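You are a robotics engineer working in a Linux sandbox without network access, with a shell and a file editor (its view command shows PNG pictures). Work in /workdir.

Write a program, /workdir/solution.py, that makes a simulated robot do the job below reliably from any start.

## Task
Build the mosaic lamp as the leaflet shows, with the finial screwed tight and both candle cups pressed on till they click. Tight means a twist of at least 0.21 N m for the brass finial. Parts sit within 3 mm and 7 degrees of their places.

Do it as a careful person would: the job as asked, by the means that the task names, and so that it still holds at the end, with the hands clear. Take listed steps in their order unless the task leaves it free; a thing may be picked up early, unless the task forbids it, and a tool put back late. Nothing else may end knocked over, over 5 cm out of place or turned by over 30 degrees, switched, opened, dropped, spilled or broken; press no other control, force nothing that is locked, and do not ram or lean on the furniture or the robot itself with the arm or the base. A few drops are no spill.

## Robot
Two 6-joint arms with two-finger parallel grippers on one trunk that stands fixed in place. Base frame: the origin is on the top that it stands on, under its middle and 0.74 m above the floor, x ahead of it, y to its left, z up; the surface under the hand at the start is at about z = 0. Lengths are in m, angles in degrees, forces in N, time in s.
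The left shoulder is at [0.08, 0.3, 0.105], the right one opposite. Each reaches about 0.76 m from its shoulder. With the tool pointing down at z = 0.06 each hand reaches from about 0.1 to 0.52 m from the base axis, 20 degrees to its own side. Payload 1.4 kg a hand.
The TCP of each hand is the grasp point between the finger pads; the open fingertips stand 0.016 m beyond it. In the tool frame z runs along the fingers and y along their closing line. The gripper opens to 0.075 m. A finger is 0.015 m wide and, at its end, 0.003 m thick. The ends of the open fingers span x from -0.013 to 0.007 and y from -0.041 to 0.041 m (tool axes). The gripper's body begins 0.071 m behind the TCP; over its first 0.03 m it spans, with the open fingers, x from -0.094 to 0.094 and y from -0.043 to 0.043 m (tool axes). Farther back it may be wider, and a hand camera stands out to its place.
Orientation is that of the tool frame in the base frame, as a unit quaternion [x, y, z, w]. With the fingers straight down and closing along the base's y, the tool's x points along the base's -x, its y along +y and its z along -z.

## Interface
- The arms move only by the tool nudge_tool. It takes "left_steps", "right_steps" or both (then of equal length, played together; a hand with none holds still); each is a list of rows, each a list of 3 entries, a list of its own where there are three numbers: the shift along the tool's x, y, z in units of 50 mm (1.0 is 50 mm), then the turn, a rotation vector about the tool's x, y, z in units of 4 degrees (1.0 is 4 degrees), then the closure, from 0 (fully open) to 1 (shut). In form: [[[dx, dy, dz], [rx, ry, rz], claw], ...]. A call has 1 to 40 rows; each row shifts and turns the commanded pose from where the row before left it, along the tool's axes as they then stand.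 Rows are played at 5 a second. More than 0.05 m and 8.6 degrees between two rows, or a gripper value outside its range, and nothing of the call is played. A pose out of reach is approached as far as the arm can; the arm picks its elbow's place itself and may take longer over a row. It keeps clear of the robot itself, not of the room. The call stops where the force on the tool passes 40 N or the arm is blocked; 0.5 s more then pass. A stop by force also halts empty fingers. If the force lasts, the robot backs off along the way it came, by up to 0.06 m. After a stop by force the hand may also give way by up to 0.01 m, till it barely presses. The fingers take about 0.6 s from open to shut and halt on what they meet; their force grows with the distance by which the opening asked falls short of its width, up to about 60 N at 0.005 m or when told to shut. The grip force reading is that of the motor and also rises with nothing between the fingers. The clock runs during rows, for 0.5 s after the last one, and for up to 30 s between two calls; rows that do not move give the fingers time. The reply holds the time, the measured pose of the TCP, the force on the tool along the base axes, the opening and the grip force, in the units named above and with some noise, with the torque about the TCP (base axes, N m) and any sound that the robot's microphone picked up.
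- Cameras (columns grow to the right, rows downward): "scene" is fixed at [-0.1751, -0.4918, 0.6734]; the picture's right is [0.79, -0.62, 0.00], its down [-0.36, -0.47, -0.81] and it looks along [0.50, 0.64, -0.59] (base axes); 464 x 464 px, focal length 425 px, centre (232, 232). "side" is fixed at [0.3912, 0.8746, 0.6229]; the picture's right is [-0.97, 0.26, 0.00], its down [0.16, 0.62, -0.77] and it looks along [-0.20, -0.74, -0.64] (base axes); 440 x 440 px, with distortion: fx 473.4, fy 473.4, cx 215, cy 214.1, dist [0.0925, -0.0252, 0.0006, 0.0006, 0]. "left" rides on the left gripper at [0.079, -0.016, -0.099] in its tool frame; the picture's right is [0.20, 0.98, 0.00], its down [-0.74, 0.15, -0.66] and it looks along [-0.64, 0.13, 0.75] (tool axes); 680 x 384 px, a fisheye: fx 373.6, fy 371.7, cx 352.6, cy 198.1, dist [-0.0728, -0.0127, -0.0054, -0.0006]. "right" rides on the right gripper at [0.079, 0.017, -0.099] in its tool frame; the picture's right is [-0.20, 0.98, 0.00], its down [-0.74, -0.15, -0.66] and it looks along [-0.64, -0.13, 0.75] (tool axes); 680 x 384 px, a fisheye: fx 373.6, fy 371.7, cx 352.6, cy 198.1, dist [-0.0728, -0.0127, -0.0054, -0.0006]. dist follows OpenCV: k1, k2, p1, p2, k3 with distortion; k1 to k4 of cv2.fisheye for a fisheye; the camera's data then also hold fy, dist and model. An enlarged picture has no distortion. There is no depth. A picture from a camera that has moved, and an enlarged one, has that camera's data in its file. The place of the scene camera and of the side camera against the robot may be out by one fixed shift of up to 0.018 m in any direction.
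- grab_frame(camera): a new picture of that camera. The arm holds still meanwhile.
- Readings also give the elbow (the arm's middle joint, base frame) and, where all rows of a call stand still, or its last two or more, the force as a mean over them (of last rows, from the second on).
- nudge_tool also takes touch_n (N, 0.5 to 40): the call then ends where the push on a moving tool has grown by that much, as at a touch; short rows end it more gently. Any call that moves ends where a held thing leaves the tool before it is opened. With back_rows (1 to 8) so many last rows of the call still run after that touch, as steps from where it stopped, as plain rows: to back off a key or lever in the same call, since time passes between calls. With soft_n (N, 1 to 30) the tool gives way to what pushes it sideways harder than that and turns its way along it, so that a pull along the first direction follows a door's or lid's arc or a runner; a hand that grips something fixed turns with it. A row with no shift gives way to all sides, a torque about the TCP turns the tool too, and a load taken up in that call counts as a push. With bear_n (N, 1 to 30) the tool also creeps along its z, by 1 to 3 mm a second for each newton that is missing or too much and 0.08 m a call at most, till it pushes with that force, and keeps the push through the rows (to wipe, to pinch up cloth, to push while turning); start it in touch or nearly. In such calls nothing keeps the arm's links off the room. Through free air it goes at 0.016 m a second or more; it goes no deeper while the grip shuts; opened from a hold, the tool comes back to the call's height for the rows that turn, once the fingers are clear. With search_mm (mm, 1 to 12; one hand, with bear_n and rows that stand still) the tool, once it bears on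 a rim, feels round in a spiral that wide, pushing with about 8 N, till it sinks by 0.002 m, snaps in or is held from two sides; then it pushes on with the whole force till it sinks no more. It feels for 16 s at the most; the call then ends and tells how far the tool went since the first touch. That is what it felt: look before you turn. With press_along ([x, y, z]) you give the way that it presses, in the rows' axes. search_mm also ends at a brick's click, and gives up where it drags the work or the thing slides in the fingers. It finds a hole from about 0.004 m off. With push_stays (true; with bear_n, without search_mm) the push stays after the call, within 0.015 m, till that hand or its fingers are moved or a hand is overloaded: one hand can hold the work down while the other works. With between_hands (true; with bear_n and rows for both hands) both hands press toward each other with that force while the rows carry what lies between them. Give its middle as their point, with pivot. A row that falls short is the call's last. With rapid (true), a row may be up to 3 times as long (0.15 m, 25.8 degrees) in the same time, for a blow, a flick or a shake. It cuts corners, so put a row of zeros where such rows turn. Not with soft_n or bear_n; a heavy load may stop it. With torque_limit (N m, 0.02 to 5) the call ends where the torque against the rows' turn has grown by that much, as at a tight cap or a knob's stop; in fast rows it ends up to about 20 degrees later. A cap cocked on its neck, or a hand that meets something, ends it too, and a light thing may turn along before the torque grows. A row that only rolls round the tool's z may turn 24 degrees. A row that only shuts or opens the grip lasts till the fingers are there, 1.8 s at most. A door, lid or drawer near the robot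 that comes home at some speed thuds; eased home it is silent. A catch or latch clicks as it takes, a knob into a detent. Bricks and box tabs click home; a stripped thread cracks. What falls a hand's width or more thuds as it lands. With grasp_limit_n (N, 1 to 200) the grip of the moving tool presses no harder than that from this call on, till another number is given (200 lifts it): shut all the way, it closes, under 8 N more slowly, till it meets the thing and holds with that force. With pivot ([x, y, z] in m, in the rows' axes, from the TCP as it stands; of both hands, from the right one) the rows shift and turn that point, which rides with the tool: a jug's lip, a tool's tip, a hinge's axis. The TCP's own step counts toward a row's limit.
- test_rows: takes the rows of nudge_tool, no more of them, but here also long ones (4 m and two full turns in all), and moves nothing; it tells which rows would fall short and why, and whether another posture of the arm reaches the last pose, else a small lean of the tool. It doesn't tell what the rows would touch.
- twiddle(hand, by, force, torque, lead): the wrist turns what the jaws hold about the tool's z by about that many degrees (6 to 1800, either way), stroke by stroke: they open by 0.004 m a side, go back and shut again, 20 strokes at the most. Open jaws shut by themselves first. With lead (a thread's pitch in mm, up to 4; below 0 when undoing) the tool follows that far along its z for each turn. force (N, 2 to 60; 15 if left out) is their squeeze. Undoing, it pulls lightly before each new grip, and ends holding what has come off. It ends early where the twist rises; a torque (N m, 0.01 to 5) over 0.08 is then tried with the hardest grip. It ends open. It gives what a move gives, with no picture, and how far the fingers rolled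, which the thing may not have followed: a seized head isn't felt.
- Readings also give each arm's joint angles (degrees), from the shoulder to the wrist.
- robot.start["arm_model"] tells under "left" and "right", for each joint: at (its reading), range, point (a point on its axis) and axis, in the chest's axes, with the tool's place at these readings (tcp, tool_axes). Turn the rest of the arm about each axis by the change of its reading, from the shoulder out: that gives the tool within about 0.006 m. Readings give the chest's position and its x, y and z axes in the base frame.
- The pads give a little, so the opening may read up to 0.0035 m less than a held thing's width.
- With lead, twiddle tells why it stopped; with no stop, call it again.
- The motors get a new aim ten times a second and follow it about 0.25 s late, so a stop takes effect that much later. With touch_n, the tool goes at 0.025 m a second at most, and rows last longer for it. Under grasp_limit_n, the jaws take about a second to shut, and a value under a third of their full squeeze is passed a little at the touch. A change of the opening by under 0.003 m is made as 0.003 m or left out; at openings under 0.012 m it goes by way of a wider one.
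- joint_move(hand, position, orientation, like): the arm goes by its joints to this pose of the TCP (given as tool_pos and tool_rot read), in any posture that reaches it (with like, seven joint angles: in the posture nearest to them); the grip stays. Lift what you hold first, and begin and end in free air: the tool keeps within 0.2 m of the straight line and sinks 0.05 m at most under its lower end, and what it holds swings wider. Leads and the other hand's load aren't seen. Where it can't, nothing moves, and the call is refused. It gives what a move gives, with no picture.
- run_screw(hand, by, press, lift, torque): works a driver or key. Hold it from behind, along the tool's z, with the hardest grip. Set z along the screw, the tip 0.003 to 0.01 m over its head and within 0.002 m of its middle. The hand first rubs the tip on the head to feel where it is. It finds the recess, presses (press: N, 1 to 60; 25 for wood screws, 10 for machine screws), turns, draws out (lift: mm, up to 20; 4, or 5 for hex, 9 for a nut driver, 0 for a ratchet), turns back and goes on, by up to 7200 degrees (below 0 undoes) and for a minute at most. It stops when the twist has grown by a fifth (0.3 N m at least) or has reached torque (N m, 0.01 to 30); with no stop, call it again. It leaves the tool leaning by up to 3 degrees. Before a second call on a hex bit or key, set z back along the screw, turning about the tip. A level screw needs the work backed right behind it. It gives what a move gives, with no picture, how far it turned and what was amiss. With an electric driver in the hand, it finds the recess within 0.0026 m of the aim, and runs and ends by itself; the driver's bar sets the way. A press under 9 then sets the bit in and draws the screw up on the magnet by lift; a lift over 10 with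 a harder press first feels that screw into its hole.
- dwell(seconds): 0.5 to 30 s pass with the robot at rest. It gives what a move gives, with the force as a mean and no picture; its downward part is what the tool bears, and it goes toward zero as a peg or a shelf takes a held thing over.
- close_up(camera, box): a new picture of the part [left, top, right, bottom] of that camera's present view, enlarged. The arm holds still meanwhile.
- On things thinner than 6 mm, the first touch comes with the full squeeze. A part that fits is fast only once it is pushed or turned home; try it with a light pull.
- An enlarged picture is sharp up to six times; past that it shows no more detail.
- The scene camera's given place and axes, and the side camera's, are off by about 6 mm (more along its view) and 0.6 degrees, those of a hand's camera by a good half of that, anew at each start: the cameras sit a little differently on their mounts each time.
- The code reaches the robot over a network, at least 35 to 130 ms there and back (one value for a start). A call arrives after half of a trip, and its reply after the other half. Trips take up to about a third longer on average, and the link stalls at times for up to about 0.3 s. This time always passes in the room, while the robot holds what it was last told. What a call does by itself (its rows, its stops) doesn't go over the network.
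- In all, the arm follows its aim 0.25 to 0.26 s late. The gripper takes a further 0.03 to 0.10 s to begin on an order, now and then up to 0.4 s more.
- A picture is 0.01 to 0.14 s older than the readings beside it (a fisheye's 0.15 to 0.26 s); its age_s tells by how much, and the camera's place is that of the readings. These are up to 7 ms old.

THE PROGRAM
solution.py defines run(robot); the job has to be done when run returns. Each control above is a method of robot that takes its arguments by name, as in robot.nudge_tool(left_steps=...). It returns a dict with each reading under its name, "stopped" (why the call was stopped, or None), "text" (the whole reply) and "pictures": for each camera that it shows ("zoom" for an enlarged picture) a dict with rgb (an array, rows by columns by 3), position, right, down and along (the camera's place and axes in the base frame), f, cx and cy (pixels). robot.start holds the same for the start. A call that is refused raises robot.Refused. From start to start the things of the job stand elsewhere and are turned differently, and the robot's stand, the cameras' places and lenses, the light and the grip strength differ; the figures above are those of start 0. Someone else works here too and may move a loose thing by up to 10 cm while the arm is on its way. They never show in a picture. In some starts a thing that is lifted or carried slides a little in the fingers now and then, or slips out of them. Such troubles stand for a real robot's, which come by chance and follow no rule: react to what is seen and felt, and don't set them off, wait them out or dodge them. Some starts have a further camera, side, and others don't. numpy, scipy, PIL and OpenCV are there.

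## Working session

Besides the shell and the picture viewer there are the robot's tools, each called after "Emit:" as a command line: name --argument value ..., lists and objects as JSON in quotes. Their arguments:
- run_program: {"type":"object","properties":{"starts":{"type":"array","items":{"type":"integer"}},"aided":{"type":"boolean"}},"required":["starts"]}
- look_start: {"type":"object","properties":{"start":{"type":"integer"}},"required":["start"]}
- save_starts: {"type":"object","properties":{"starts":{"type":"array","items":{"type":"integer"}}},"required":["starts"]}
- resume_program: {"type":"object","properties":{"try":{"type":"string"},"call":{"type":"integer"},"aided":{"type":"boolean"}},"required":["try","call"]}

Start 0 reads:
time: 0.0
left_tool_pos: [0.3967, 0.2966, 0.1164]
left_tool_rot: [0.0, 1.0, -0.003, -0.008]
left_contact_force: [-0.2, -0.3, -0.3]
left_moment: [0.03, -0.01, -0.01]
left_opening: 0.0749
left_finger_force: 0.0
left_joint angles: [0.4, 25.2, 0.0, 75.8, 79.9, 89.7, 0.4]
left_elbow: [0.1921, 0.299, 0.3439]
right_tool_pos: [0.3967, -0.2965, 0.1217]
right_tool_rot: [-0.001, 1.0, 0.002, -0.013]
right_contact_force: [0.6, -0.2, -0.2]
right_moment: [0.05, 0.03, 0.0]
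right_opening: 0.0749
right_finger_force: 0.0
right_joint angles: [0.4, 25.9, 0.0, 73.6, 82.0, 89.7, 0.3]
right_elbow: [0.195, -0.2989, 0.3419]
chest position: [0.0001, -0.0001, 0.105]
chest axes: [[1.0, 0.0, 0.0], [0.0, 1.0, 0.0], [0.0, 0.0, 1.0]]
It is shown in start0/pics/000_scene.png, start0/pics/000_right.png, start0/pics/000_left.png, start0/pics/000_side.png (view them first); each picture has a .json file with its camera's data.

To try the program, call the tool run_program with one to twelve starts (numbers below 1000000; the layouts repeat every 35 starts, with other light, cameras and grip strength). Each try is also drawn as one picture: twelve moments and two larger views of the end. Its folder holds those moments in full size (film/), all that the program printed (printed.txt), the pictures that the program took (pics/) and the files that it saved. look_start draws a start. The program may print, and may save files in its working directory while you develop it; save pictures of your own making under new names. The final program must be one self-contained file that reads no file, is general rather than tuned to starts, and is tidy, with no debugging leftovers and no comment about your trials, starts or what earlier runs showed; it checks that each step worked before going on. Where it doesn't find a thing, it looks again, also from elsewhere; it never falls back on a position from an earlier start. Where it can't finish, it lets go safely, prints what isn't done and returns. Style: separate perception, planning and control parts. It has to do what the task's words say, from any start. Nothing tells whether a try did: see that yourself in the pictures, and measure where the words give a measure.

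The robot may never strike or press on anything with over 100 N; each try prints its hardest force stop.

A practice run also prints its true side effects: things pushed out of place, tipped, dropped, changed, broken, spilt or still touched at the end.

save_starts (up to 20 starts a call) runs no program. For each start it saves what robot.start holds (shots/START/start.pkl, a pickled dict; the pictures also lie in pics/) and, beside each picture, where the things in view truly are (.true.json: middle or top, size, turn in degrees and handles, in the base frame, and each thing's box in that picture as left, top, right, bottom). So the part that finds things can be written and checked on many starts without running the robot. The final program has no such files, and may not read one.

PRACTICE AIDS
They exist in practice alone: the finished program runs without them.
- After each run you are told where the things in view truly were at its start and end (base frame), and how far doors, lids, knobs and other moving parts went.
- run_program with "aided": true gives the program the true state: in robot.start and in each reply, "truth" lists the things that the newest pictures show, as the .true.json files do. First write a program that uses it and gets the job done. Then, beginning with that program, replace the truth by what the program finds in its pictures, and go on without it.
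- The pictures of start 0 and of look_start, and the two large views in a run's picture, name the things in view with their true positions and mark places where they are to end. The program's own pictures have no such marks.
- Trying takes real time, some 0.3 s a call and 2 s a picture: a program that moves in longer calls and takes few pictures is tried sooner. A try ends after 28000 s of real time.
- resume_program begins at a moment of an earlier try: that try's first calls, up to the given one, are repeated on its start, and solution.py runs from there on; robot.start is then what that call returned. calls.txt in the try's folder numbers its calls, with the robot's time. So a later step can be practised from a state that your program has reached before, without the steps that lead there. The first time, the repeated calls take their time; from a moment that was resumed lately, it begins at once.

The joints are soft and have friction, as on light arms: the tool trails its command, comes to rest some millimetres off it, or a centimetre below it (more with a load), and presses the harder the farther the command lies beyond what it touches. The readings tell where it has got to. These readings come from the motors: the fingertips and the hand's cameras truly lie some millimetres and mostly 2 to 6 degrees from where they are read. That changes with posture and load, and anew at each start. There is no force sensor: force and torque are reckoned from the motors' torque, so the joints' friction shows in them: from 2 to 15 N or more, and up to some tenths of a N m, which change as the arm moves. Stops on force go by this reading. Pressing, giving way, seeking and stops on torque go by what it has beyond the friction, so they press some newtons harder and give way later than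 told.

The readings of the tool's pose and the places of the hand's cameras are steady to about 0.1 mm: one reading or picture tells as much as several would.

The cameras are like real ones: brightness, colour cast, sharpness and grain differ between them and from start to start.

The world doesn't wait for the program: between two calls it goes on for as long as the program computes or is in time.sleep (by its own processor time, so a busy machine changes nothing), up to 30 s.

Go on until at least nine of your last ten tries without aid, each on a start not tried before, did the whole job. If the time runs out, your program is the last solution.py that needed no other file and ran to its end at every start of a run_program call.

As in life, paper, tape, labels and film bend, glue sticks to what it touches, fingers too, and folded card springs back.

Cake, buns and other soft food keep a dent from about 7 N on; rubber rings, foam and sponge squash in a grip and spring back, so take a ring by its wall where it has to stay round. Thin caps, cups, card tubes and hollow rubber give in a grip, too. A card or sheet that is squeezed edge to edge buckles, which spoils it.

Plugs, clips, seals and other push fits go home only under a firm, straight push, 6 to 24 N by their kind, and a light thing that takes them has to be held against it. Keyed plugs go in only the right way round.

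```bash
cd /workdir; ls -laR . | head -60; for f in start0/pics/*.json; do echo $f; cat $f; echo; done; nproc; free -g; python3 -c "import cv2, scipy, numpy; print(cv2.__version__, scipy.__version__, numpy.__version__)"; python3 --version; pip list 2>/dev/null
```

```text
.:
total 16
drwxr-xr-x  4 agent agent 4096 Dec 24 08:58 .
drwxr-xr-x 22 root  root  4096 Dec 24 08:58 ..
drwxr-xr-x  2 agent agent 4096 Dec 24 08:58 pics
drwxr-xr-x  3 agent agent 4096 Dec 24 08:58 start0

./pics:
total 8
drwxr-xr-x 2 agent agent 4096 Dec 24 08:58 .
drwxr-xr-x 4 agent agent 4096 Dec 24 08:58 ..

./start0:
total 12
drwxr-xr-x 3 agent agent 4096 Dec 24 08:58 .
drwxr-xr-x 4 agent agent 4096 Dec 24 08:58 ..
drwxr-xr-x 2 agent agent 4096 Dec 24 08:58 pics

./start0/pics:
total 1512
drwxr-xr-x 2 agent agent   4096 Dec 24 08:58 .
drwxr-xr-x 3 agent agent   4096 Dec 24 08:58 ..
-rw-r--r-- 1 agent agent    278 Jan  1  1970 000_left.json
-rw-r--r-- 1 agent agent 412034 Jan  1  1970 000_left.png
-rw-r--r-- 1 agent agent    278 Jan  1  1970 000_right.json
-rw-r--r-- 1 agent agent 367822 Jan  1  1970 000_right.png
-rw-r--r-- 1 agent agent    199 Jan  1  1970 000_scene.json
-rw-r--r-- 1 agent agent 396653 Jan  1  1970 000_scene.png
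-rw-r--r-- 1 agent agent    273 Jan  1  1970 000_side.json
-rw-r--r-- 1 agent agent 341689 Jan  1  1970 000_side.png
start0/pics/000_left.json
{"position": [0.3202, 0.2815, 0.2169], "right": [-0.2026, 0.9792, -0.0015], "down": [0.7478, 0.1556, 0.6455], "along": [0.6323, 0.1297, -0.7638], "f": 373.6, "cx": 352.6, "cy": 198.1, "fy": 371.7, "dist": [-0.0728, -0.0127, -0.0054, -0.0006], "model": "fisheye", "age_s": 0.159}
start0/pics/000_right.json
{"position": [0.322, -0.2815, 0.224], "right": [0.2018, 0.9794, -0.0001], "down": [0.7555, -0.1555, 0.6365], "along": [0.6234, -0.1286, -0.7713], "f": 373.6, "cx": 352.6, "cy": 198.1, "fy": 371.7, "dist": [-0.0728, -0.0127, -0.0054, -0.0006], "model": "fisheye", "age_s": 0.198}
start0/pics/000_scene.json
{"position": [-0.1751, -0.4918, 0.6734], "right": [0.7883, -0.6153, 0.0], "down": [-0.3635, -0.4658, -0.8068], "along": [0.4964, 0.636, -0.5908], "f": 424.6, "cx": 232.0, "cy": 232.0, "age_s": 0.092}
start0/pics/000_side.json
{"position": [0.3912, 0.8746, 0.6229], "right": [-0.966, 0.2585, 0.0], "down": [0.1649, 0.6161, -0.7702], "along": [-0.1991, -0.744, -0.6378], "f": 473.4, "cx": 215.0, "cy": 214.1, "fy": 473.4, "dist": [0.0925, -0.0252, 0.0006, 0.0006, 0], "model": "radial", "age_s": 0.09}
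2
               total        used        free      shared  buff/cache   available
Mem:               3           0           3           0           0           3
Swap:              0           0           0
4.12.0 1.16.1 2.3.5
Python 3.13.15
```

View /workdir/start0/pics/000_scene.png

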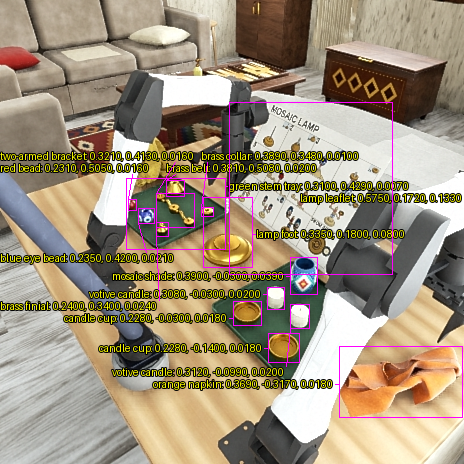

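View /workdir/start0/pics/000_right.png

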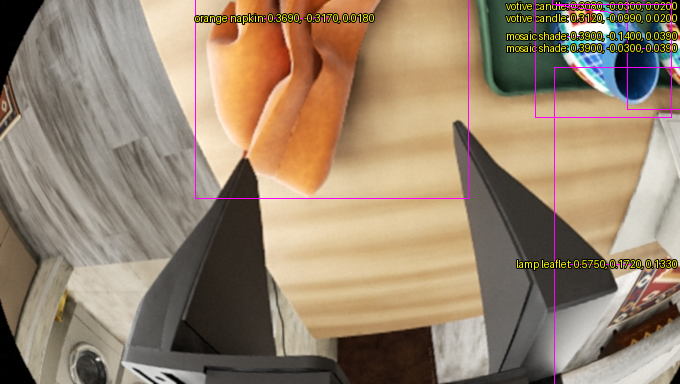

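View /workdir/start0/pics/000_left.png

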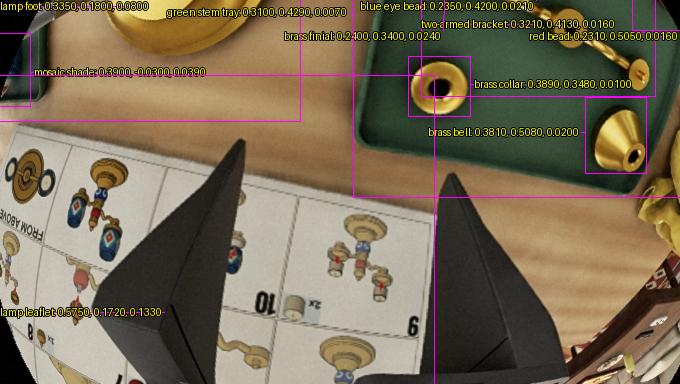

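View /workdir/start0/pics/000_side.png

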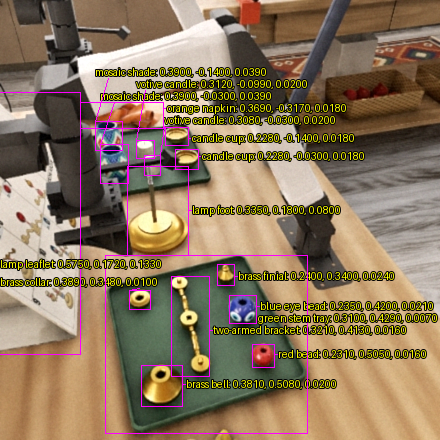

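Emit:
save_starts --starts '[0,1,2,3,4,5,6,7,8,9,10,11,12,13,14,15,16,17,18,19]'

```text
shots/0: start.pkl, pics/000_scene.true.json, pics/000_right.true.json, pics/000_left.true.json, pics/000_side.true.json
shots/1: start.pkl, pics/000_scene.true.json, pics/000_right.true.json, pics/000_left.true.json, pics/000_side.true.json
shots/2: start.pkl, pics/000_scene.true.json, pics/000_right.true.json, pics/000_left.true.json, pics/000_side.true.json
shots/3: start.pkl, pics/000_scene.true.json, pics/000_right.true.json, pics/000_left.true.json, pics/000_side.true.json
shots/4: start.pkl, pics/000_scene.true.json, pics/000_right.true.json, pics/000_left.true.json, pics/000_side.true.json
shots/5: start.pkl, pics/000_scene.true.json, pics/000_right.true.json, pics/000_left.true.json, pics/000_side.true.json
shots/6: start.pkl, pics/000_scene.true.json, pics/000_right.true.json, pics/000_left.true.json, pics/000_side.true.json
shots/7: start.pkl, pics/000_scene.true.json, pics/000_right.true.json, pics/000_left.true.json, pics/000_side.true.json
shots/8: start.pkl, pics/000_scene.true.json, pics/000_right.true.json, pics/000_left.true.json, pics/000_side.true.json
shots/9: start.pkl, pics/000_scene.true.json, pics/000_right.true.json, pics/000_left.true.json, pics/000_side.true.json
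shots/10: start.pkl, pics/000_scene.true.json, pics/000_right.true.json, pics/000_left.true.json, pics/000_side.true.json
shots/11: start.pkl, pics/000_scene.true.json, pics/000_right.true.json, pics/000_left.true.json, pics/000_side.true.json
shots/12: start.pkl, pics/000_scene.true.json, pics/000_right.true.json, pics/000_left.true.json, pics/000_side.true.json
shots/13: start.pkl, pics/000_scene.true.json, pics/000_right.true.json, pics/000_left.true.json, pics/000_side.true.json
shots/14: start.pkl, pics/000_scene.true.json, pics/000_right.true.json, pics/000_left.true.json, pics/000_side.true.json
shots/15: start.pkl, pics/000_scene.true.json, pics/000_right.true.json, pics/000_left.true.json, pics/000_side.true.json
shots/16: start.pkl, pics/000_scene.true.json, pics/000_right.true.json, pics/000_left.true.json, pics/000_side.true.json
shots/17: start.pkl, pics/000_scene.true.json, pics/000_right.true.json, pics/000_left.true.json, pics/000_side.true.json
shots/18: start.pkl, pics/000_scene.true.json, pics/000_right.true.json, pics/000_left.true.json, pics/000_side.true.json
shots/19: start.pkl, pics/000_scene.true.json, pics/000_right.true.json, pics/000_left.true.json, pics/000_side.true.json
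```

Emit:
save_starts --starts '[20,21,22,23,24,25,26,27,28,29,30,31,32,33,34,35,36,37,38,39]'

```text
shots/20: start.pkl, pics/000_scene.true.json, pics/000_right.true.json, pics/000_left.true.json, pics/000_side.true.json
shots/21: start.pkl, pics/000_scene.true.json, pics/000_right.true.json, pics/000_left.true.json, pics/000_side.true.json
shots/22: start.pkl, pics/000_scene.true.json, pics/000_right.true.json, pics/000_left.true.json, pics/000_side.true.json
shots/23: start.pkl, pics/000_scene.true.json, pics/000_right.true.json, pics/000_left.true.json, pics/000_side.true.json
shots/24: start.pkl, pics/000_scene.true.json, pics/000_right.true.json, pics/000_left.true.json, pics/000_side.true.json
shots/25: start.pkl, pics/000_scene.true.json, pics/000_right.true.json, pics/000_left.true.json, pics/000_side.true.json
shots/26: start.pkl, pics/000_scene.true.json, pics/000_right.true.json, pics/000_left.true.json, pics/000_side.true.json
shots/27: start.pkl, pics/000_scene.true.json, pics/000_right.true.json, pics/000_left.true.json, pics/000_side.true.json
shots/28: start.pkl, pics/000_scene.true.json, pics/000_right.true.json, pics/000_left.true.json, pics/000_side.true.json
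shots/29: start.pkl, pics/000_scene.true.json, pics/000_right.true.json, pics/000_left.true.json, pics/000_side.true.json
shots/30: start.pkl, pics/000_scene.true.json, pics/000_right.true.json, pics/000_left.true.json, pics/000_side.true.json
shots/31: start.pkl, pics/000_scene.true.json, pics/000_right.true.json, pics/000_left.true.json, pics/000_side.true.json
shots/32: start.pkl, pics/000_scene.true.json, pics/000_right.true.json, pics/000_left.true.json, pics/000_side.true.json
shots/33: start.pkl, pics/000_scene.true.json, pics/000_right.true.json, pics/000_left.true.json, pics/000_side.true.json
shots/34: start.pkl, pics/000_scene.true.json, pics/000_right.true.json, pics/000_left.true.json, pics/000_side.true.json
shots/35: start.pkl, pics/000_scene.true.json, pics/000_right.true.json, pics/000_left.true.json, pics/000_side.true.json
shots/36: start.pkl, pics/000_scene.true.json, pics/000_right.true.json, pics/000_left.true.json, pics/000_side.true.json
shots/37: start.pkl, pics/000_scene.true.json, pics/000_right.true.json, pics/000_left.true.json, pics/000_side.true.json
shots/38: start.pkl, pics/000_scene.true.json, pics/000_right.true.json, pics/000_left.true.json, pics/000_side.true.json
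shots/39: start.pkl, pics/000_scene.true.json, pics/000_right.true.json, pics/000_left.true.json, pics/000_side.true.json
```

View /workdir/view/m1.png

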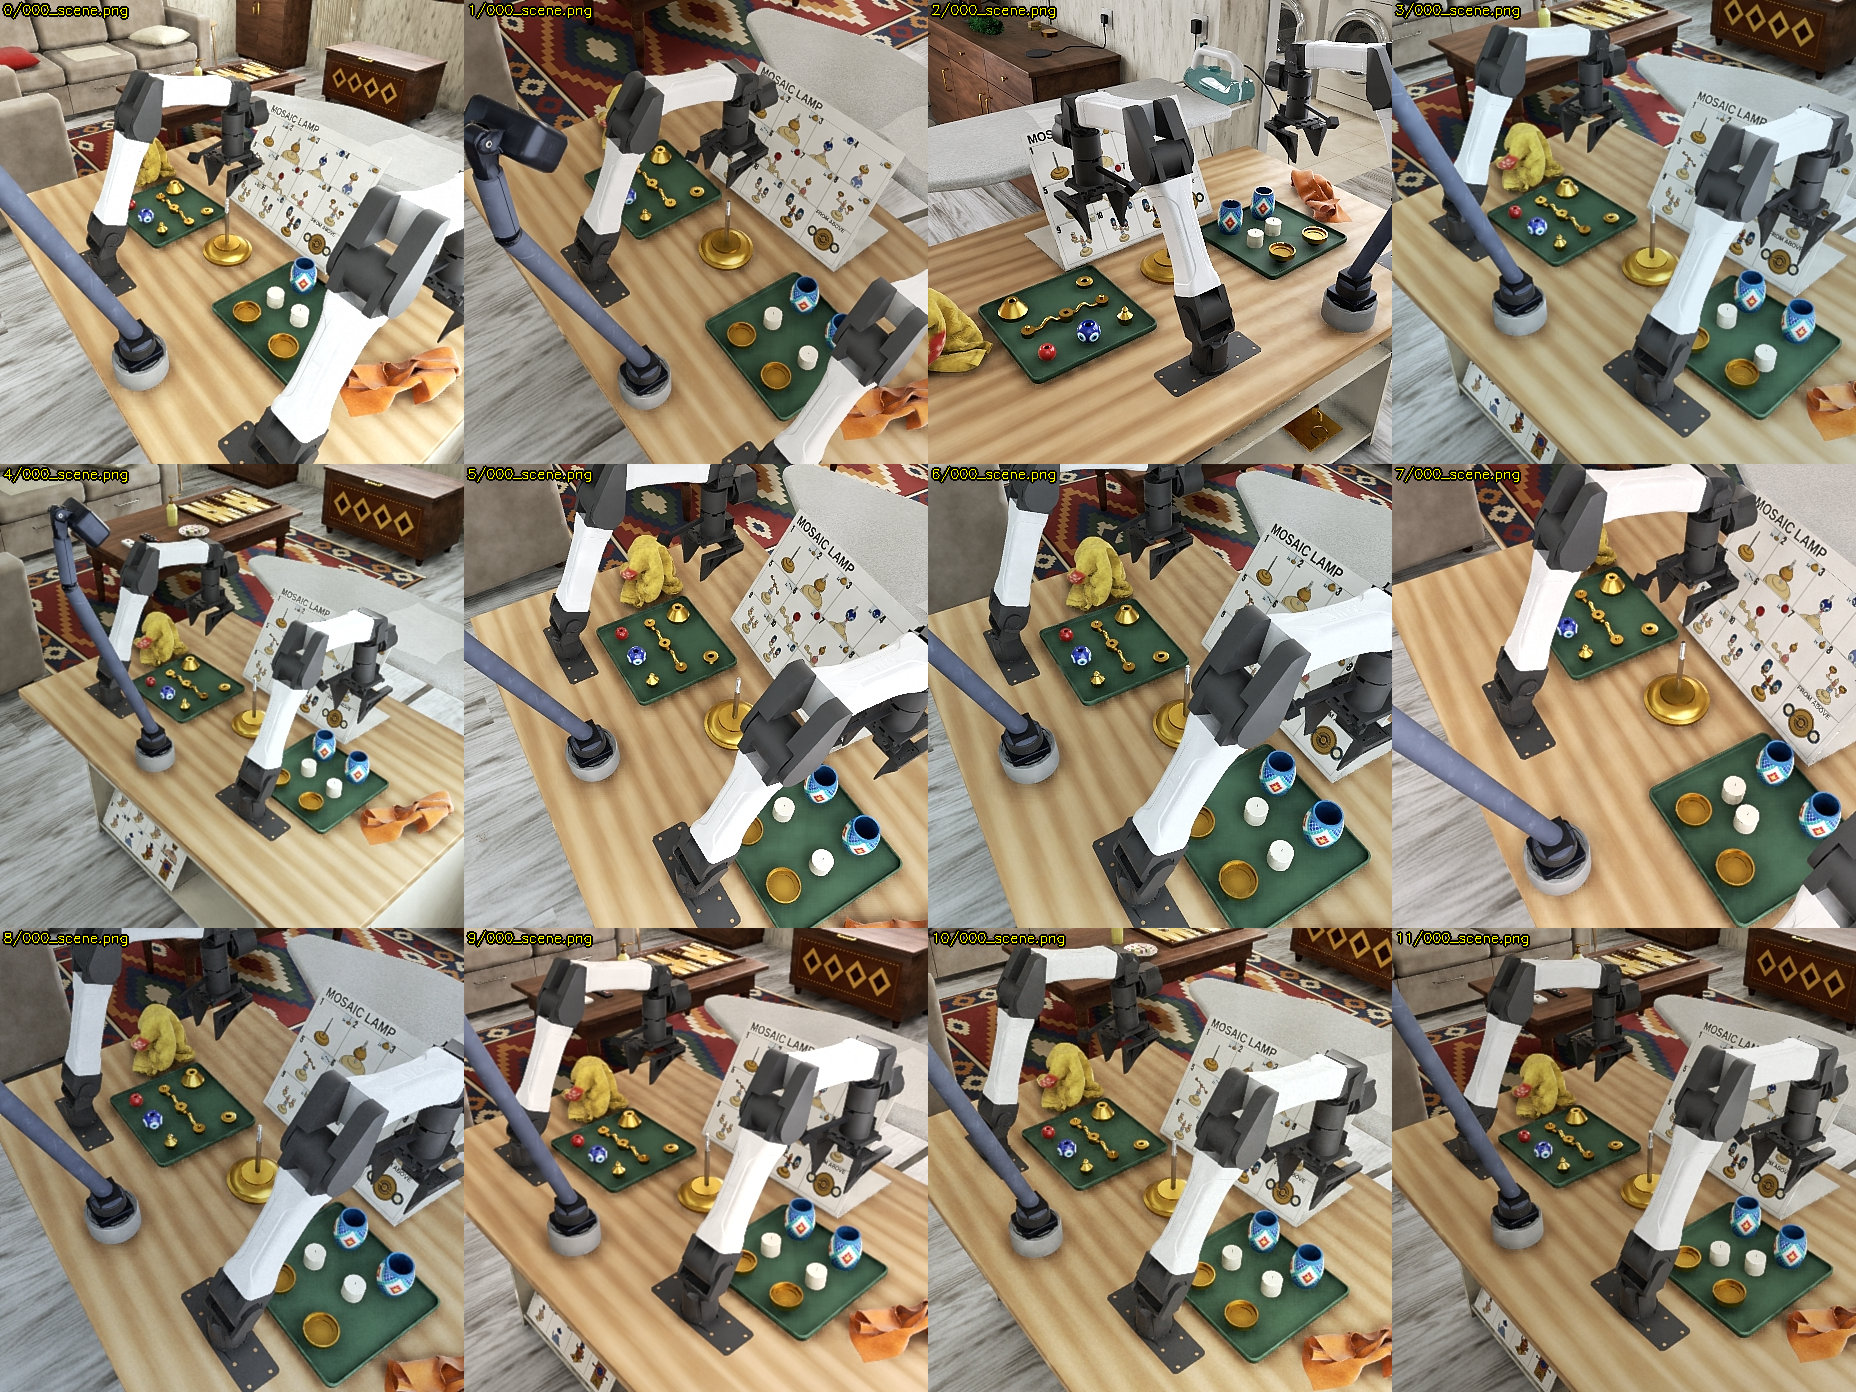

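```bash
cd /workdir; python3 - <<'E'
import json,glob,pickle,numpy as np
for s in range(40):
    T={}
    for f in glob.glob(f'/workdir/shots/{s}/pics/*.true.json'):
        for t in json.load(open(f))['things']:
            T[(t['name'],tuple(t['centre']))]=t
    d=pickle.load(open(f'/workdir/shots/{s}/start.pkl','rb'))
    o=[]
    for k in sorted(T):
        t=T[k]
        n=t['name'].split()
        o.append(f"{n[0][:3]}{n[-1][:4]}({t['centre'][0]*1000:.0f},{t['centre'][1]*1000:.0f}"+(f",{t.get('yaw'):.0f}" if n[-1] in('bracket','foot','leaflet','tray') else '')+")")
    print(s,' '.join(o))
E
```

```text
0 blubead(235,420) brabell(381,508) bracoll(389,348) brafini(240,340) cancup(228,-140) cancup(228,-30) gretray(310,429,-87) lamfoot(335,180,-90) lamleaf(575,172,-94) mosshad(390,-140) mosshad(390,-30) oranapk(369,-317) redbead(231,505) twobrac(321,413,-91) votcand(308,-30) votcand(312,-99)
1 blubead(235,440) brabell(385,520) bracoll(385,360) brafini(235,360) cancup(206,-141) cancup(210,-31) gretray(310,445,-90) lamfoot(335,180,-90) lamleaf(570,205,-86) mosshad(367,-148) mosshad(372,-38) oranapk(369,-317) redbead(235,525) twobrac(310,445,-90) votcand(285,-144) votcand(290,-34)
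2 blubead(235,440) brabell(385,520) bracoll(385,360) brafini(235,360) cancup(212,-36) cancup(217,-146) gretray(310,445,-90) lamfoot(335,180,-90) lamleaf(555,158,-89) mosshad(374,-29) mosshad(379,-138) oranapk(369,-317) redbead(235,525) twobrac(310,445,-90) votcand(292,-32) votcand(305,-102)
3 blubead(185,190) brabell(335,270) bracoll(335,110) brafini(185,110) cancup(178,-390) cancup(178,-280) gretray(260,-335,-90) gretray(260,195,-90) lamleaf(526,-119,-91) mosshad(340,-390) mosshad(340,-280) redbead(185,275) twobrac(260,195,-90) votcand(239,-393) votcand(272,-281) yelt-sh(335,434)
4 blubead(185,190) brabell(335,270) bracoll(335,110) brafini(185,110) cancup(165,-390) cancup(167,-280) gretray(248,-337,-91) gretray(260,195,-90) lamleaf(510,-85,-93) mosshad(327,-394) mosshad(329,-284) redbead(185,275) twobrac(260,195,-90) votcand(245,-392) votcand(253,-302) yelt-sh(335,434)
5 blubead(185,190) brabell(335,270) bracoll(335,110) brafini(185,110) cancup(178,-390) cancup(178,-280) gretray(260,-335,-90) gretray(260,195,-90) lamfoot(285,-70,-90) mosshad(340,-390) mosshad(340,-280) redbead(185,275) twobrac(260,195,-90) votcand(258,-390) votcand(258,-280) yelt-sh(335,434)
6 blubead(185,190) brabell(335,270) bracoll(335,110) brafini(185,110) cancup(185,-265) cancup(186,-375) gretray(267,-319,-89) gretray(260,195,-90) lamleaf(533,-100,-90) mosshad(347,-263) mosshad(348,-373) redbead(185,275) twobrac(260,195,-90) votcand(266,-374) votcand(280,-295) yelt-sh(335,434)
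7 blubead(235,440) brabell(385,520) bracoll(385,360) brafini(235,360) cancup(222,-148) cancup(223,-38) gretray(310,445,-90) lamfoot(335,180,-90) lamleaf(551,152,-91) mosshad(384,-149) mosshad(385,-39) oranapk(369,-317) redbead(235,525) twobrac(310,445,-90) votcand(289,-90) votcand(303,-38)
8 blubead(185,190) brabell(335,270) bracoll(335,110) brafini(185,110) cancup(178,-390) cancup(178,-280) gretray(260,-335,-90) gretray(260,195,-90) lamleaf(531,-97,-90) mosshad(340,-390) mosshad(340,-280) redbead(185,275) twobrac(260,195,-90) votcand(258,-280) votcand(273,-364) yelt-sh(335,434)
9 blubead(185,190) brabell(335,270) bracoll(335,110) brafini(185,110) cancup(178,-390) cancup(178,-280) gretray(260,-335,-90) gretray(260,195,-90) lamleaf(534,-93,-91) mosshad(340,-390) mosshad(340,-280) redbead(185,275) twobrac(260,195,-90) votcand(258,-390) votcand(258,-280) yelt-sh(335,434)
10 blubead(185,190) brabell(335,270) bracoll(335,110) brafini(185,110) cancup(178,-390) cancup(178,-280) gretray(260,-335,-90) gretray(260,195,-90) lamleaf(513,-72,-87) mosshad(340,-390) mosshad(340,-280) redbead(185,275) twobrac(260,195,-90) votcand(258,-280) votcand(272,-370) yelt-sh(335,434)
11 blubead(185,190) brabell(335,270) bracoll(335,110) brafini(185,110) cancup(186,-394) cancup(187,-284) gretray(269,-339,-90) gretray(260,195,-90) lamleaf(537,-103,-93) mosshad(348,-394) mosshad(349,-284) redbead(185,275) twobrac(260,195,-90) votcand(250,-311) votcand(282,-370) yelt-sh(335,434)
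12 blubead(185,190) brabell(335,270) bracoll(335,110) brafini(185,110) cancup(178,-390) cancup(178,-280) gretray(260,-335,-90) gretray(260,195,-90) lamleaf(532,-75,-88) mosshad(340,-390) mosshad(340,-280) redbead(185,275) twobrac(260,195,-90) votcand(245,-315) votcand(258,-390) yelt-sh(335,434)
13 blubead(185,190) brabell(335,270) bracoll(335,110) brafini(185,110) cancup(178,-390) cancup(178,-280) gretray(260,-335,-90) gretray(260,195,-90) lamleaf(518,-116,-94) mosshad(340,-390) mosshad(340,-280) redbead(185,275) twobrac(260,195,-90) votcand(258,-390) votcand(279,-282) yelt-sh(335,434)
14 blubead(185,190) brabell(335,270) bracoll(335,110) brafini(185,110) cancup(179,-280) cancup(181,-390) gretray(262,-333,-89) gretray(260,195,-90) lamleaf(518,-123,-94) mosshad(341,-277) mosshad(343,-387) redbead(185,275) twobrac(260,195,-90) votcand(259,-278) votcand(261,-388) yelt-sh(335,434)
15 blubead(185,190) brabell(335,270) bracoll(335,110) brafini(185,110) cancup(180,-277) cancup(182,-387) gretray(263,-331,-89) gretray(260,195,-90) lamleaf(513,-105,-91) mosshad(342,-275) mosshad(344,-385) redbead(185,275) twobrac(260,195,-90) votcand(253,-380) votcand(261,-316) yelt-sh(335,434)
16 blubead(185,190) brabell(335,270) bracoll(335,110) brafini(185,110) cancup(178,-338) cancup(184,-228) gretray(263,-288,-93) gretray(260,195,-90) lamleaf(519,-56,-87) mosshad(339,-347) mosshad(346,-238) redbead(185,275) twobrac(260,195,-90) votcand(257,-343) votcand(268,-277) yelt-sh(335,434)
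17 blubead(185,190) brabell(335,270) bracoll(335,110) brafini(185,110) cancup(183,-392) cancup(187,-282) gretray(267,-340,-92) gretray(260,195,-90) lamleaf(531,-68,-94) mosshad(345,-398) mosshad(349,-288) redbead(185,275) twobrac(260,195,-90) votcand(255,-297) votcand(263,-395) yelt-sh(335,434)
18 blubead(185,190) brabell(335,270) bracoll(335,110) brafini(185,110) cancup(170,-387) cancup(172,-277) gretray(253,-333,-91) gretray(260,195,-90) lamleaf(515,-93,-89) mosshad(332,-390) mosshad(334,-280) redbead(185,275) twobrac(260,195,-90) votcand(230,-375) votcand(252,-278) yelt-sh(335,434)
19 blubead(235,440) brabell(385,520) bracoll(385,360) brafini(235,360) cancup(221,-137) cancup(223,-27) gretray(310,445,-90) lamfoot(335,180,-90) lamleaf(551,126,-90) mosshad(383,-140) mosshad(385,-30) oranapk(369,-317) redbead(235,525) twobrac(310,445,-90) votcand(297,-96) votcand(303,-28)
20 blubead(185,190) brabell(335,270) bracoll(335,110) brafini(185,110) cancup(174,-280) cancup(178,-390) gretray(258,-331,-88) gretray(260,195,-90) lamleaf(514,-90,-90) mosshad(336,-273) mosshad(340,-383) redbead(185,275) twobrac(260,195,-90) votcand(254,-277) votcand(265,-342) yelt-sh(335,434)
21 blubead(185,190) brabell(335,270) bracoll(335,110) brafini(185,110) cancup(171,-243) cancup(177,-353) gretray(256,-294,-87) gretray(260,195,-90) lamfoot(285,-70,-90) mosshad(333,-235) mosshad(339,-345) redbead(185,275) twobrac(260,195,-90) votcand(249,-283) votcand(257,-349) yelt-sh(335,434)
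22 blubead(185,190) brabell(335,270) bracoll(335,110) brafini(185,110) cancup(187,-265) cancup(188,-375) gretray(269,-319,-89) gretray(260,195,-90) lamleaf(529,-55,-94) mosshad(349,-263) mosshad(350,-373) redbead(185,275) twobrac(260,195,-90) votcand(264,-310) votcand(288,-372) yelt-sh(335,434)
23 blubead(185,190) brabell(335,270) bracoll(335,110) brafini(185,110) cancup(170,-379) cancup(178,-269) gretray(256,-330,-94) gretray(260,195,-90) lamleaf(536,-71,-91) mosshad(331,-391) mosshad(340,-281) redbead(185,275) twobrac(260,195,-90) votcand(249,-385) votcand(258,-275) yelt-sh(335,434)
24 blubead(185,190) brabell(335,270) bracoll(335,110) brafini(185,110) cancup(163,-370) cancup(166,-260) gretray(246,-317,-91) gretray(260,195,-90) lamleaf(520,-105,-92) mosshad(325,-374) mosshad(328,-264) redbead(185,275) twobrac(260,195,-90) votcand(235,-297) votcand(243,-372) yelt-sh(335,434)
25 blubead(235,440) brabell(385,520) bracoll(385,360) brafini(235,360) cancup(229,-141) cancup(229,-31) gretray(310,445,-90) lamfoot(335,180,-90) lamleaf(553,151,-88) mosshad(391,-141) mosshad(391,-31) oranapk(369,-317) redbead(235,525) twobrac(310,445,-90) votcand(298,-130) votcand(309,-31)
26 blubead(185,190) brabell(335,270) bracoll(335,110) brafini(185,110) cancup(167,-275) cancup(169,-385) gretray(250,-328,-89) gretray(260,195,-90) lamleaf(504,-55,-91) mosshad(329,-272) mosshad(331,-382) redbead(185,275) twobrac(261,218,-86) votcand(262,-387) votcand(265,-307) yelt-sh(335,434)
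27 blubead(185,190) brabell(335,270) bracoll(335,110) brafini(185,110) cancup(169,-369) cancup(180,-259) gretray(256,-322,-95) gretray(260,195,-90) lamleaf(530,-64,-86) mosshad(330,-384) mosshad(341,-275) redbead(185,275) twobrac(260,195,-90) votcand(243,-287) votcand(244,-349) yelt-sh(335,434)
28 blubead(185,190) brabell(335,270) bracoll(335,110) brafini(185,110) cancup(166,-392) cancup(166,-282) gretray(248,-338,-90) gretray(260,195,-90) lamleaf(521,-76,-93) mosshad(328,-393) mosshad(328,-283) redbead(185,275) twobrac(260,195,-90) votcand(246,-283) votcand(253,-339) yelt-sh(335,434)
29 blubead(185,190) brabell(335,270) bracoll(335,110) brafini(185,110) cancup(167,-384) cancup(172,-274) gretray(251,-333,-93) gretray(260,195,-90) lamleaf(543,-125,-89) mosshad(329,-392) mosshad(334,-282) redbead(185,275) twobrac(260,195,-90) votcand(239,-278) votcand(247,-388) yelt-sh(335,434)
30 blubead(185,190) brabell(335,270) bracoll(335,110) brafini(185,110) cancup(166,-286) cancup(171,-396) gretray(250,-337,-87) gretray(260,195,-90) lamfoot(285,-70,-90) mosshad(327,-278) mosshad(333,-388) redbead(185,275) twobrac(260,195,-90) votcand(251,-392) votcand(260,-281) yelt-sh(335,434)
31 blubead(185,190) brabell(335,270) bracoll(335,110) brafini(185,110) cancup(178,-390) cancup(178,-280) gretray(260,-335,-90) gretray(260,195,-90) lamfoot(285,-70,-90) mosshad(340,-390) mosshad(340,-280) redbead(185,275) twobrac(260,195,-90) votcand(258,-280) votcand(263,-356) yelt-sh(335,434)
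32 blubead(185,190) brabell(335,270) bracoll(335,110) brafini(185,110) cancup(165,-390) cancup(168,-280) gretray(249,-338,-92) gretray(260,195,-90) lamfoot(285,-70,-90) mosshad(327,-395) mosshad(330,-285) redbead(185,275) twobrac(260,195,-90) votcand(240,-312) votcand(245,-393) yelt-sh(335,434)
33 blubead(185,190) brabell(335,270) bracoll(335,110) brafini(185,110) cancup(166,-382) cancup(171,-272) gretray(250,-331,-92) gretray(260,195,-90) lamleaf(513,-85,-93) mosshad(328,-389) mosshad(333,-279) redbead(185,275) twobrac(260,195,-90) votcand(246,-386) votcand(248,-309) yelt-sh(335,434)
34 blubead(185,190) brabell(335,270) bracoll(335,110) brafini(185,110) cancup(184,-362) cancup(188,-252) gretray(268,-310,-92) gretray(260,195,-90) lamfoot(285,-70,-90) mosshad(346,-368) mosshad(350,-259) redbead(185,275) twobrac(260,195,-90) votcand(262,-353) votcand(273,-288) yelt-sh(335,434)
35 blubead(235,420) brabell(381,508) bracoll(389,348) brafini(240,340) cancup(228,-140) cancup(228,-30) gretray(310,429,-87) lamfoot(335,180,-90) lamleaf(575,172,-94) mosshad(390,-140) mosshad(390,-30) oranapk(369,-317) redbead(231,505) twobrac(321,413,-91) votcand(308,-30) votcand(312,-99)
36 blubead(235,440) brabell(385,520) bracoll(385,360) brafini(235,360) cancup(206,-141) cancup(210,-31) gretray(310,445,-90) lamfoot(335,180,-90) lamleaf(570,205,-86) mosshad(367,-148) mosshad(372,-38) oranapk(369,-317) redbead(235,525) twobrac(310,445,-90) votcand(285,-144) votcand(290,-34)
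37 blubead(235,440) brabell(385,520) bracoll(385,360) brafini(235,360) cancup(212,-36) cancup(217,-146) gretray(310,445,-90) lamfoot(335,180,-90) lamleaf(555,158,-89) mosshad(374,-29) mosshad(379,-138) oranapk(369,-317) redbead(235,525) twobrac(310,445,-90) votcand(292,-32) votcand(305,-102)
38 blubead(185,190) brabell(335,270) bracoll(335,110) brafini(185,110) cancup(178,-390) cancup(178,-280) gretray(260,-335,-90) gretray(260,195,-90) lamleaf(526,-119,-91) mosshad(340,-390) mosshad(340,-280) redbead(185,275) twobrac(260,195,-90) votcand(239,-393) votcand(272,-281) yelt-sh(335,434)
39 blubead(185,190) brabell(335,270) bracoll(335,110) brafini(185,110) cancup(165,-390) cancup(167,-280) gretray(248,-337,-91) gretray(260,195,-90) lamleaf(510,-85,-93) mosshad(327,-394) mosshad(329,-284) redbead(185,275) twobrac(260,195,-90) votcand(245,-392) votcand(253,-302) yelt-sh(335,434)
```

```bash
cd /workdir; python3 - <<'E'
import json,glob,pickle,numpy as np
for s in range(40):
    d=pickle.load(open(f'/workdir/shots/{s}/start.pkl','rb'))
    P=d['pictures']
    print(s, *[(c,np.round(P[c]['position'],2).tolist(),P[c]['f'],P[c]['rgb'].shape[:2]) for c in ('scene','side') if c in P], P['left']['f'],P['left']['rgb'].shape[:2],P['left'].get('model'),P['right']['f'])
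E
python3 tools/montage.py view/m1.png 3 680 384 $(for i in 0 1 2 3 4 5 6 7 8 9 10 11; do echo shots/$i/pics/000_left.png; done)
```

```text
0 ('scene', [-0.18, -0.49, 0.67], 424.6, (464, 464)) ('side', [0.39, 0.87, 0.62], 473.4, (440, 440)) 373.6 (384, 680) fisheye 373.6
1 ('scene', [-0.29, -0.52, 1.11], 637.4, (464, 464)) ('side', [0.76, 0.41, 0.85], 424.0, (440, 440)) 373.6 (384, 680) fisheye 373.6
2 ('scene', [-0.58, 0.88, 0.77], 637.4, (464, 464)) ('side', [-0.31, -0.45, 0.61], 375.4, (440, 440)) 373.6 (384, 680) fisheye 373.6
3 ('scene', [-0.47, -0.8, 0.88], 637.2, (464, 464)) ('side', [0.77, -0.58, 1.09], 593.8, (440, 440)) 373.6 (384, 680) fisheye 373.6
4 ('scene', [-0.68, -1.06, 1.11], 637.4, (464, 464)) ('side', [-0.28, -0.6, 0.68], 415.3, (440, 440)) 373.6 (384, 680) fisheye 373.6
5 ('scene', [-0.06, -0.52, 0.86], 479.0, (464, 464)) ('side', [0.66, -0.64, 1.12], 593.8, (440, 440)) 373.6 (384, 680) fisheye 373.6
6 ('scene', [-0.08, -0.6, 0.77], 503.4, (464, 464)) ('side', [-0.29, 0.48, 0.64], 473.8, (440, 440)) 373.6 (384, 680) fisheye 373.6
7 ('scene', [-0.1, -0.37, 0.86], 576.3, (464, 464)) ('side', [1.27, 0.36, 1.43], 593.8, (440, 440)) 373.6 (384, 680) fisheye 373.6
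8 ('scene', [-0.1, -0.57, 0.8], 498.8, (464, 464)) ('side', [-0.24, 0.49, 0.68], 466.1, (440, 440)) 373.6 (384, 680) fisheye 373.6
9 ('scene', [-0.45, -0.84, 0.84], 636.2, (464, 464)) ('side', [0.45, -0.55, 0.82], 416.4, (440, 440)) 373.6 (384, 680) fisheye 373.6
10 ('scene', [-0.37, -0.84, 0.92], 637.4, (464, 464)) ('side', [0.5, -0.57, 0.79], 430.8, (440, 440)) 373.6 (384, 680) fisheye 373.6
11 ('scene', [-0.42, -0.87, 0.83], 628.6, (464, 464)) ('side', [0.99, -0.67, 0.83], 593.8, (440, 440)) 373.6 (384, 680) fisheye 373.6
12 ('scene', [-0.18, -0.68, 0.63], 488.3, (464, 464)) ('side', [-0.24, 0.52, 0.63], 465.6, (440, 440)) 373.6 (384, 680) fisheye 373.6
13 ('scene', [-0.49, -0.8, 0.85], 627.2, (464, 464)) ('side', [0.64, 0.15, 0.87], 448.0, (440, 440)) 373.6 (384, 680) fisheye 373.6
14 ('scene', [-0.51, -0.95, 1.32], 637.4, (464, 464)) ('side', [0.47, -0.56, 0.81], 416.5, (440, 440)) 373.6 (384, 680) fisheye 373.6
15 ('scene', [-0.45, -0.85, 0.83], 637.4, (464, 464)) ('side', [-0.11, 0.45, 0.8], 536.3, (440, 440)) 373.6 (384, 680) fisheye 373.6
16 ('scene', [-0.37, -0.92, 0.74], 637.4, (464, 464)) ('side', [0.53, -0.52, 0.77], 443.3, (440, 440)) 373.6 (384, 680) fisheye 373.6
17 ('scene', [0.6, -0.74, 1.09], 634.2, (464, 464)) ('side', [-0.1, 0.41, 0.83], 511.2, (440, 440)) 373.6 (384, 680) fisheye 373.6
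18 ('scene', [0.64, 0.21, 0.85], 504.5, (464, 464)) ('side', [-0.11, 0.44, 0.82], 556.8, (440, 440)) 373.6 (384, 680) fisheye 373.6
19 ('scene', [-0.3, -0.47, 0.61], 412.9, (464, 464)) ('side', [0.16, 0.91, 0.61], 483.0, (440, 440)) 373.6 (384, 680) fisheye 373.6
20 ('scene', [-0.68, -1.03, 1.13], 637.4, (464, 464)) ('side', [0.49, 0.85, 0.91], 593.8, (440, 440)) 373.6 (384, 680) fisheye 373.6
21 ('scene', [-0.42, -0.75, 0.93], 637.4, (464, 464)) ('side', [0.37, 0.6, 0.68], 485.2, (440, 440)) 373.6 (384, 680) fisheye 373.6
22 ('scene', [-0.35, 0.61, 1.02], 637.4, (464, 464)) ('side', [-0.1, -0.58, 0.77], 458.3, (440, 440)) 373.6 (384, 680) fisheye 373.6
23 ('scene', [-0.74, -1.09, 0.99], 637.4, (464, 464)) ('side', [-0.3, -0.6, 0.62], 406.5, (440, 440)) 373.6 (384, 680) fisheye 373.6
24 ('scene', [-0.45, -0.76, 0.91], 637.4, (464, 464)) ('side', [0.6, 1.14, 1.15], 593.8, (440, 440)) 373.6 (384, 680) fisheye 373.6
25 ('scene', [-0.17, -0.38, 0.82], 546.8, (464, 464)) ('side', [1.16, 0.25, 1.0], 566.6, (440, 440)) 373.6 (384, 680) fisheye 373.6
26 ('scene', [-0.35, -0.91, 0.84], 637.4, (464, 464)) ('side', [-0.25, 0.52, 0.65], 476.0, (440, 440)) 373.6 (384, 680) fisheye 373.6
27 ('scene', [0.66, 0.1, 0.87], 476.6, (464, 464)) ('side', [-0.23, 0.43, 0.74], 515.8, (440, 440)) 373.6 (384, 680) fisheye 373.6
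28 ('scene', [0.65, -0.44, 0.78], 502.3, (464, 464)) ('side', [-0.1, 0.45, 0.8], 526.9, (440, 440)) 373.6 (384, 680) fisheye 373.6
29 ('scene', [-0.29, 0.44, 0.66], 487.4, (464, 464)) ('side', [0.57, 0.81, 0.91], 593.8, (440, 440)) 373.6 (384, 680) fisheye 373.6
30 ('scene', [-0.11, -0.75, 1.12], 637.4, (464, 464)) ('side', [0.39, -0.56, 0.84], 420.7, (440, 440)) 373.6 (384, 680) fisheye 373.6
31 ('scene', [-0.21, -0.7, 1.13], 637.4, (464, 464)) ('side', [0.3, -0.57, 0.85], 411.1, (440, 440)) 373.6 (384, 680) fisheye 373.6
32 ('scene', [0.26, -0.55, 0.88], 442.7, (464, 464)) ('side', [-0.36, -0.81, 1.49], 593.8, (440, 440)) 373.6 (384, 680) fisheye 373.6
33 ('scene', [-0.4, -0.9, 0.83], 637.4, (464, 464)) ('side', [0.31, -0.78, 0.62], 482.9, (440, 440)) 373.6 (384, 680) fisheye 373.6
34 ('scene', [-0.27, -0.62, 0.62], 450.5, (464, 464)) ('side', [-0.65, -1.11, 1.04], 593.8, (440, 440)) 373.6 (384, 680) fisheye 373.6
35 ('scene', [-0.24, -0.44, 0.68], 433.4, (464, 464)) ('side', [0.89, 0.45, 0.69], 394.8, (440, 440)) 373.6 (384, 680) fisheye 373.6
36 ('scene', [1.28, 0.55, 1.38], 637.4, (464, 464)) ('side', [-0.23, 0.83, 0.46], 467.5, (440, 440)) 373.6 (384, 680) fisheye 373.6
37 ('scene', [-0.39, -0.51, 1.07], 637.4, (464, 464)) ('side', [0.8, 0.38, 0.82], 413.6, (440, 440)) 373.6 (384, 680) fisheye 373.6
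38 ('scene', [-0.4, -0.8, 0.94], 637.4, (464, 464)) ('side', [0.66, -0.44, 0.78], 461.5, (440, 440)) 373.6 (384, 680) fisheye 373.6
39 ('scene', [0.6, -0.48, 0.8], 482.4, (464, 464)) ('side', [-0.34, -1.35, 0.99], 593.8, (440, 440)) 373.6 (384, 680) fisheye 373.6
```

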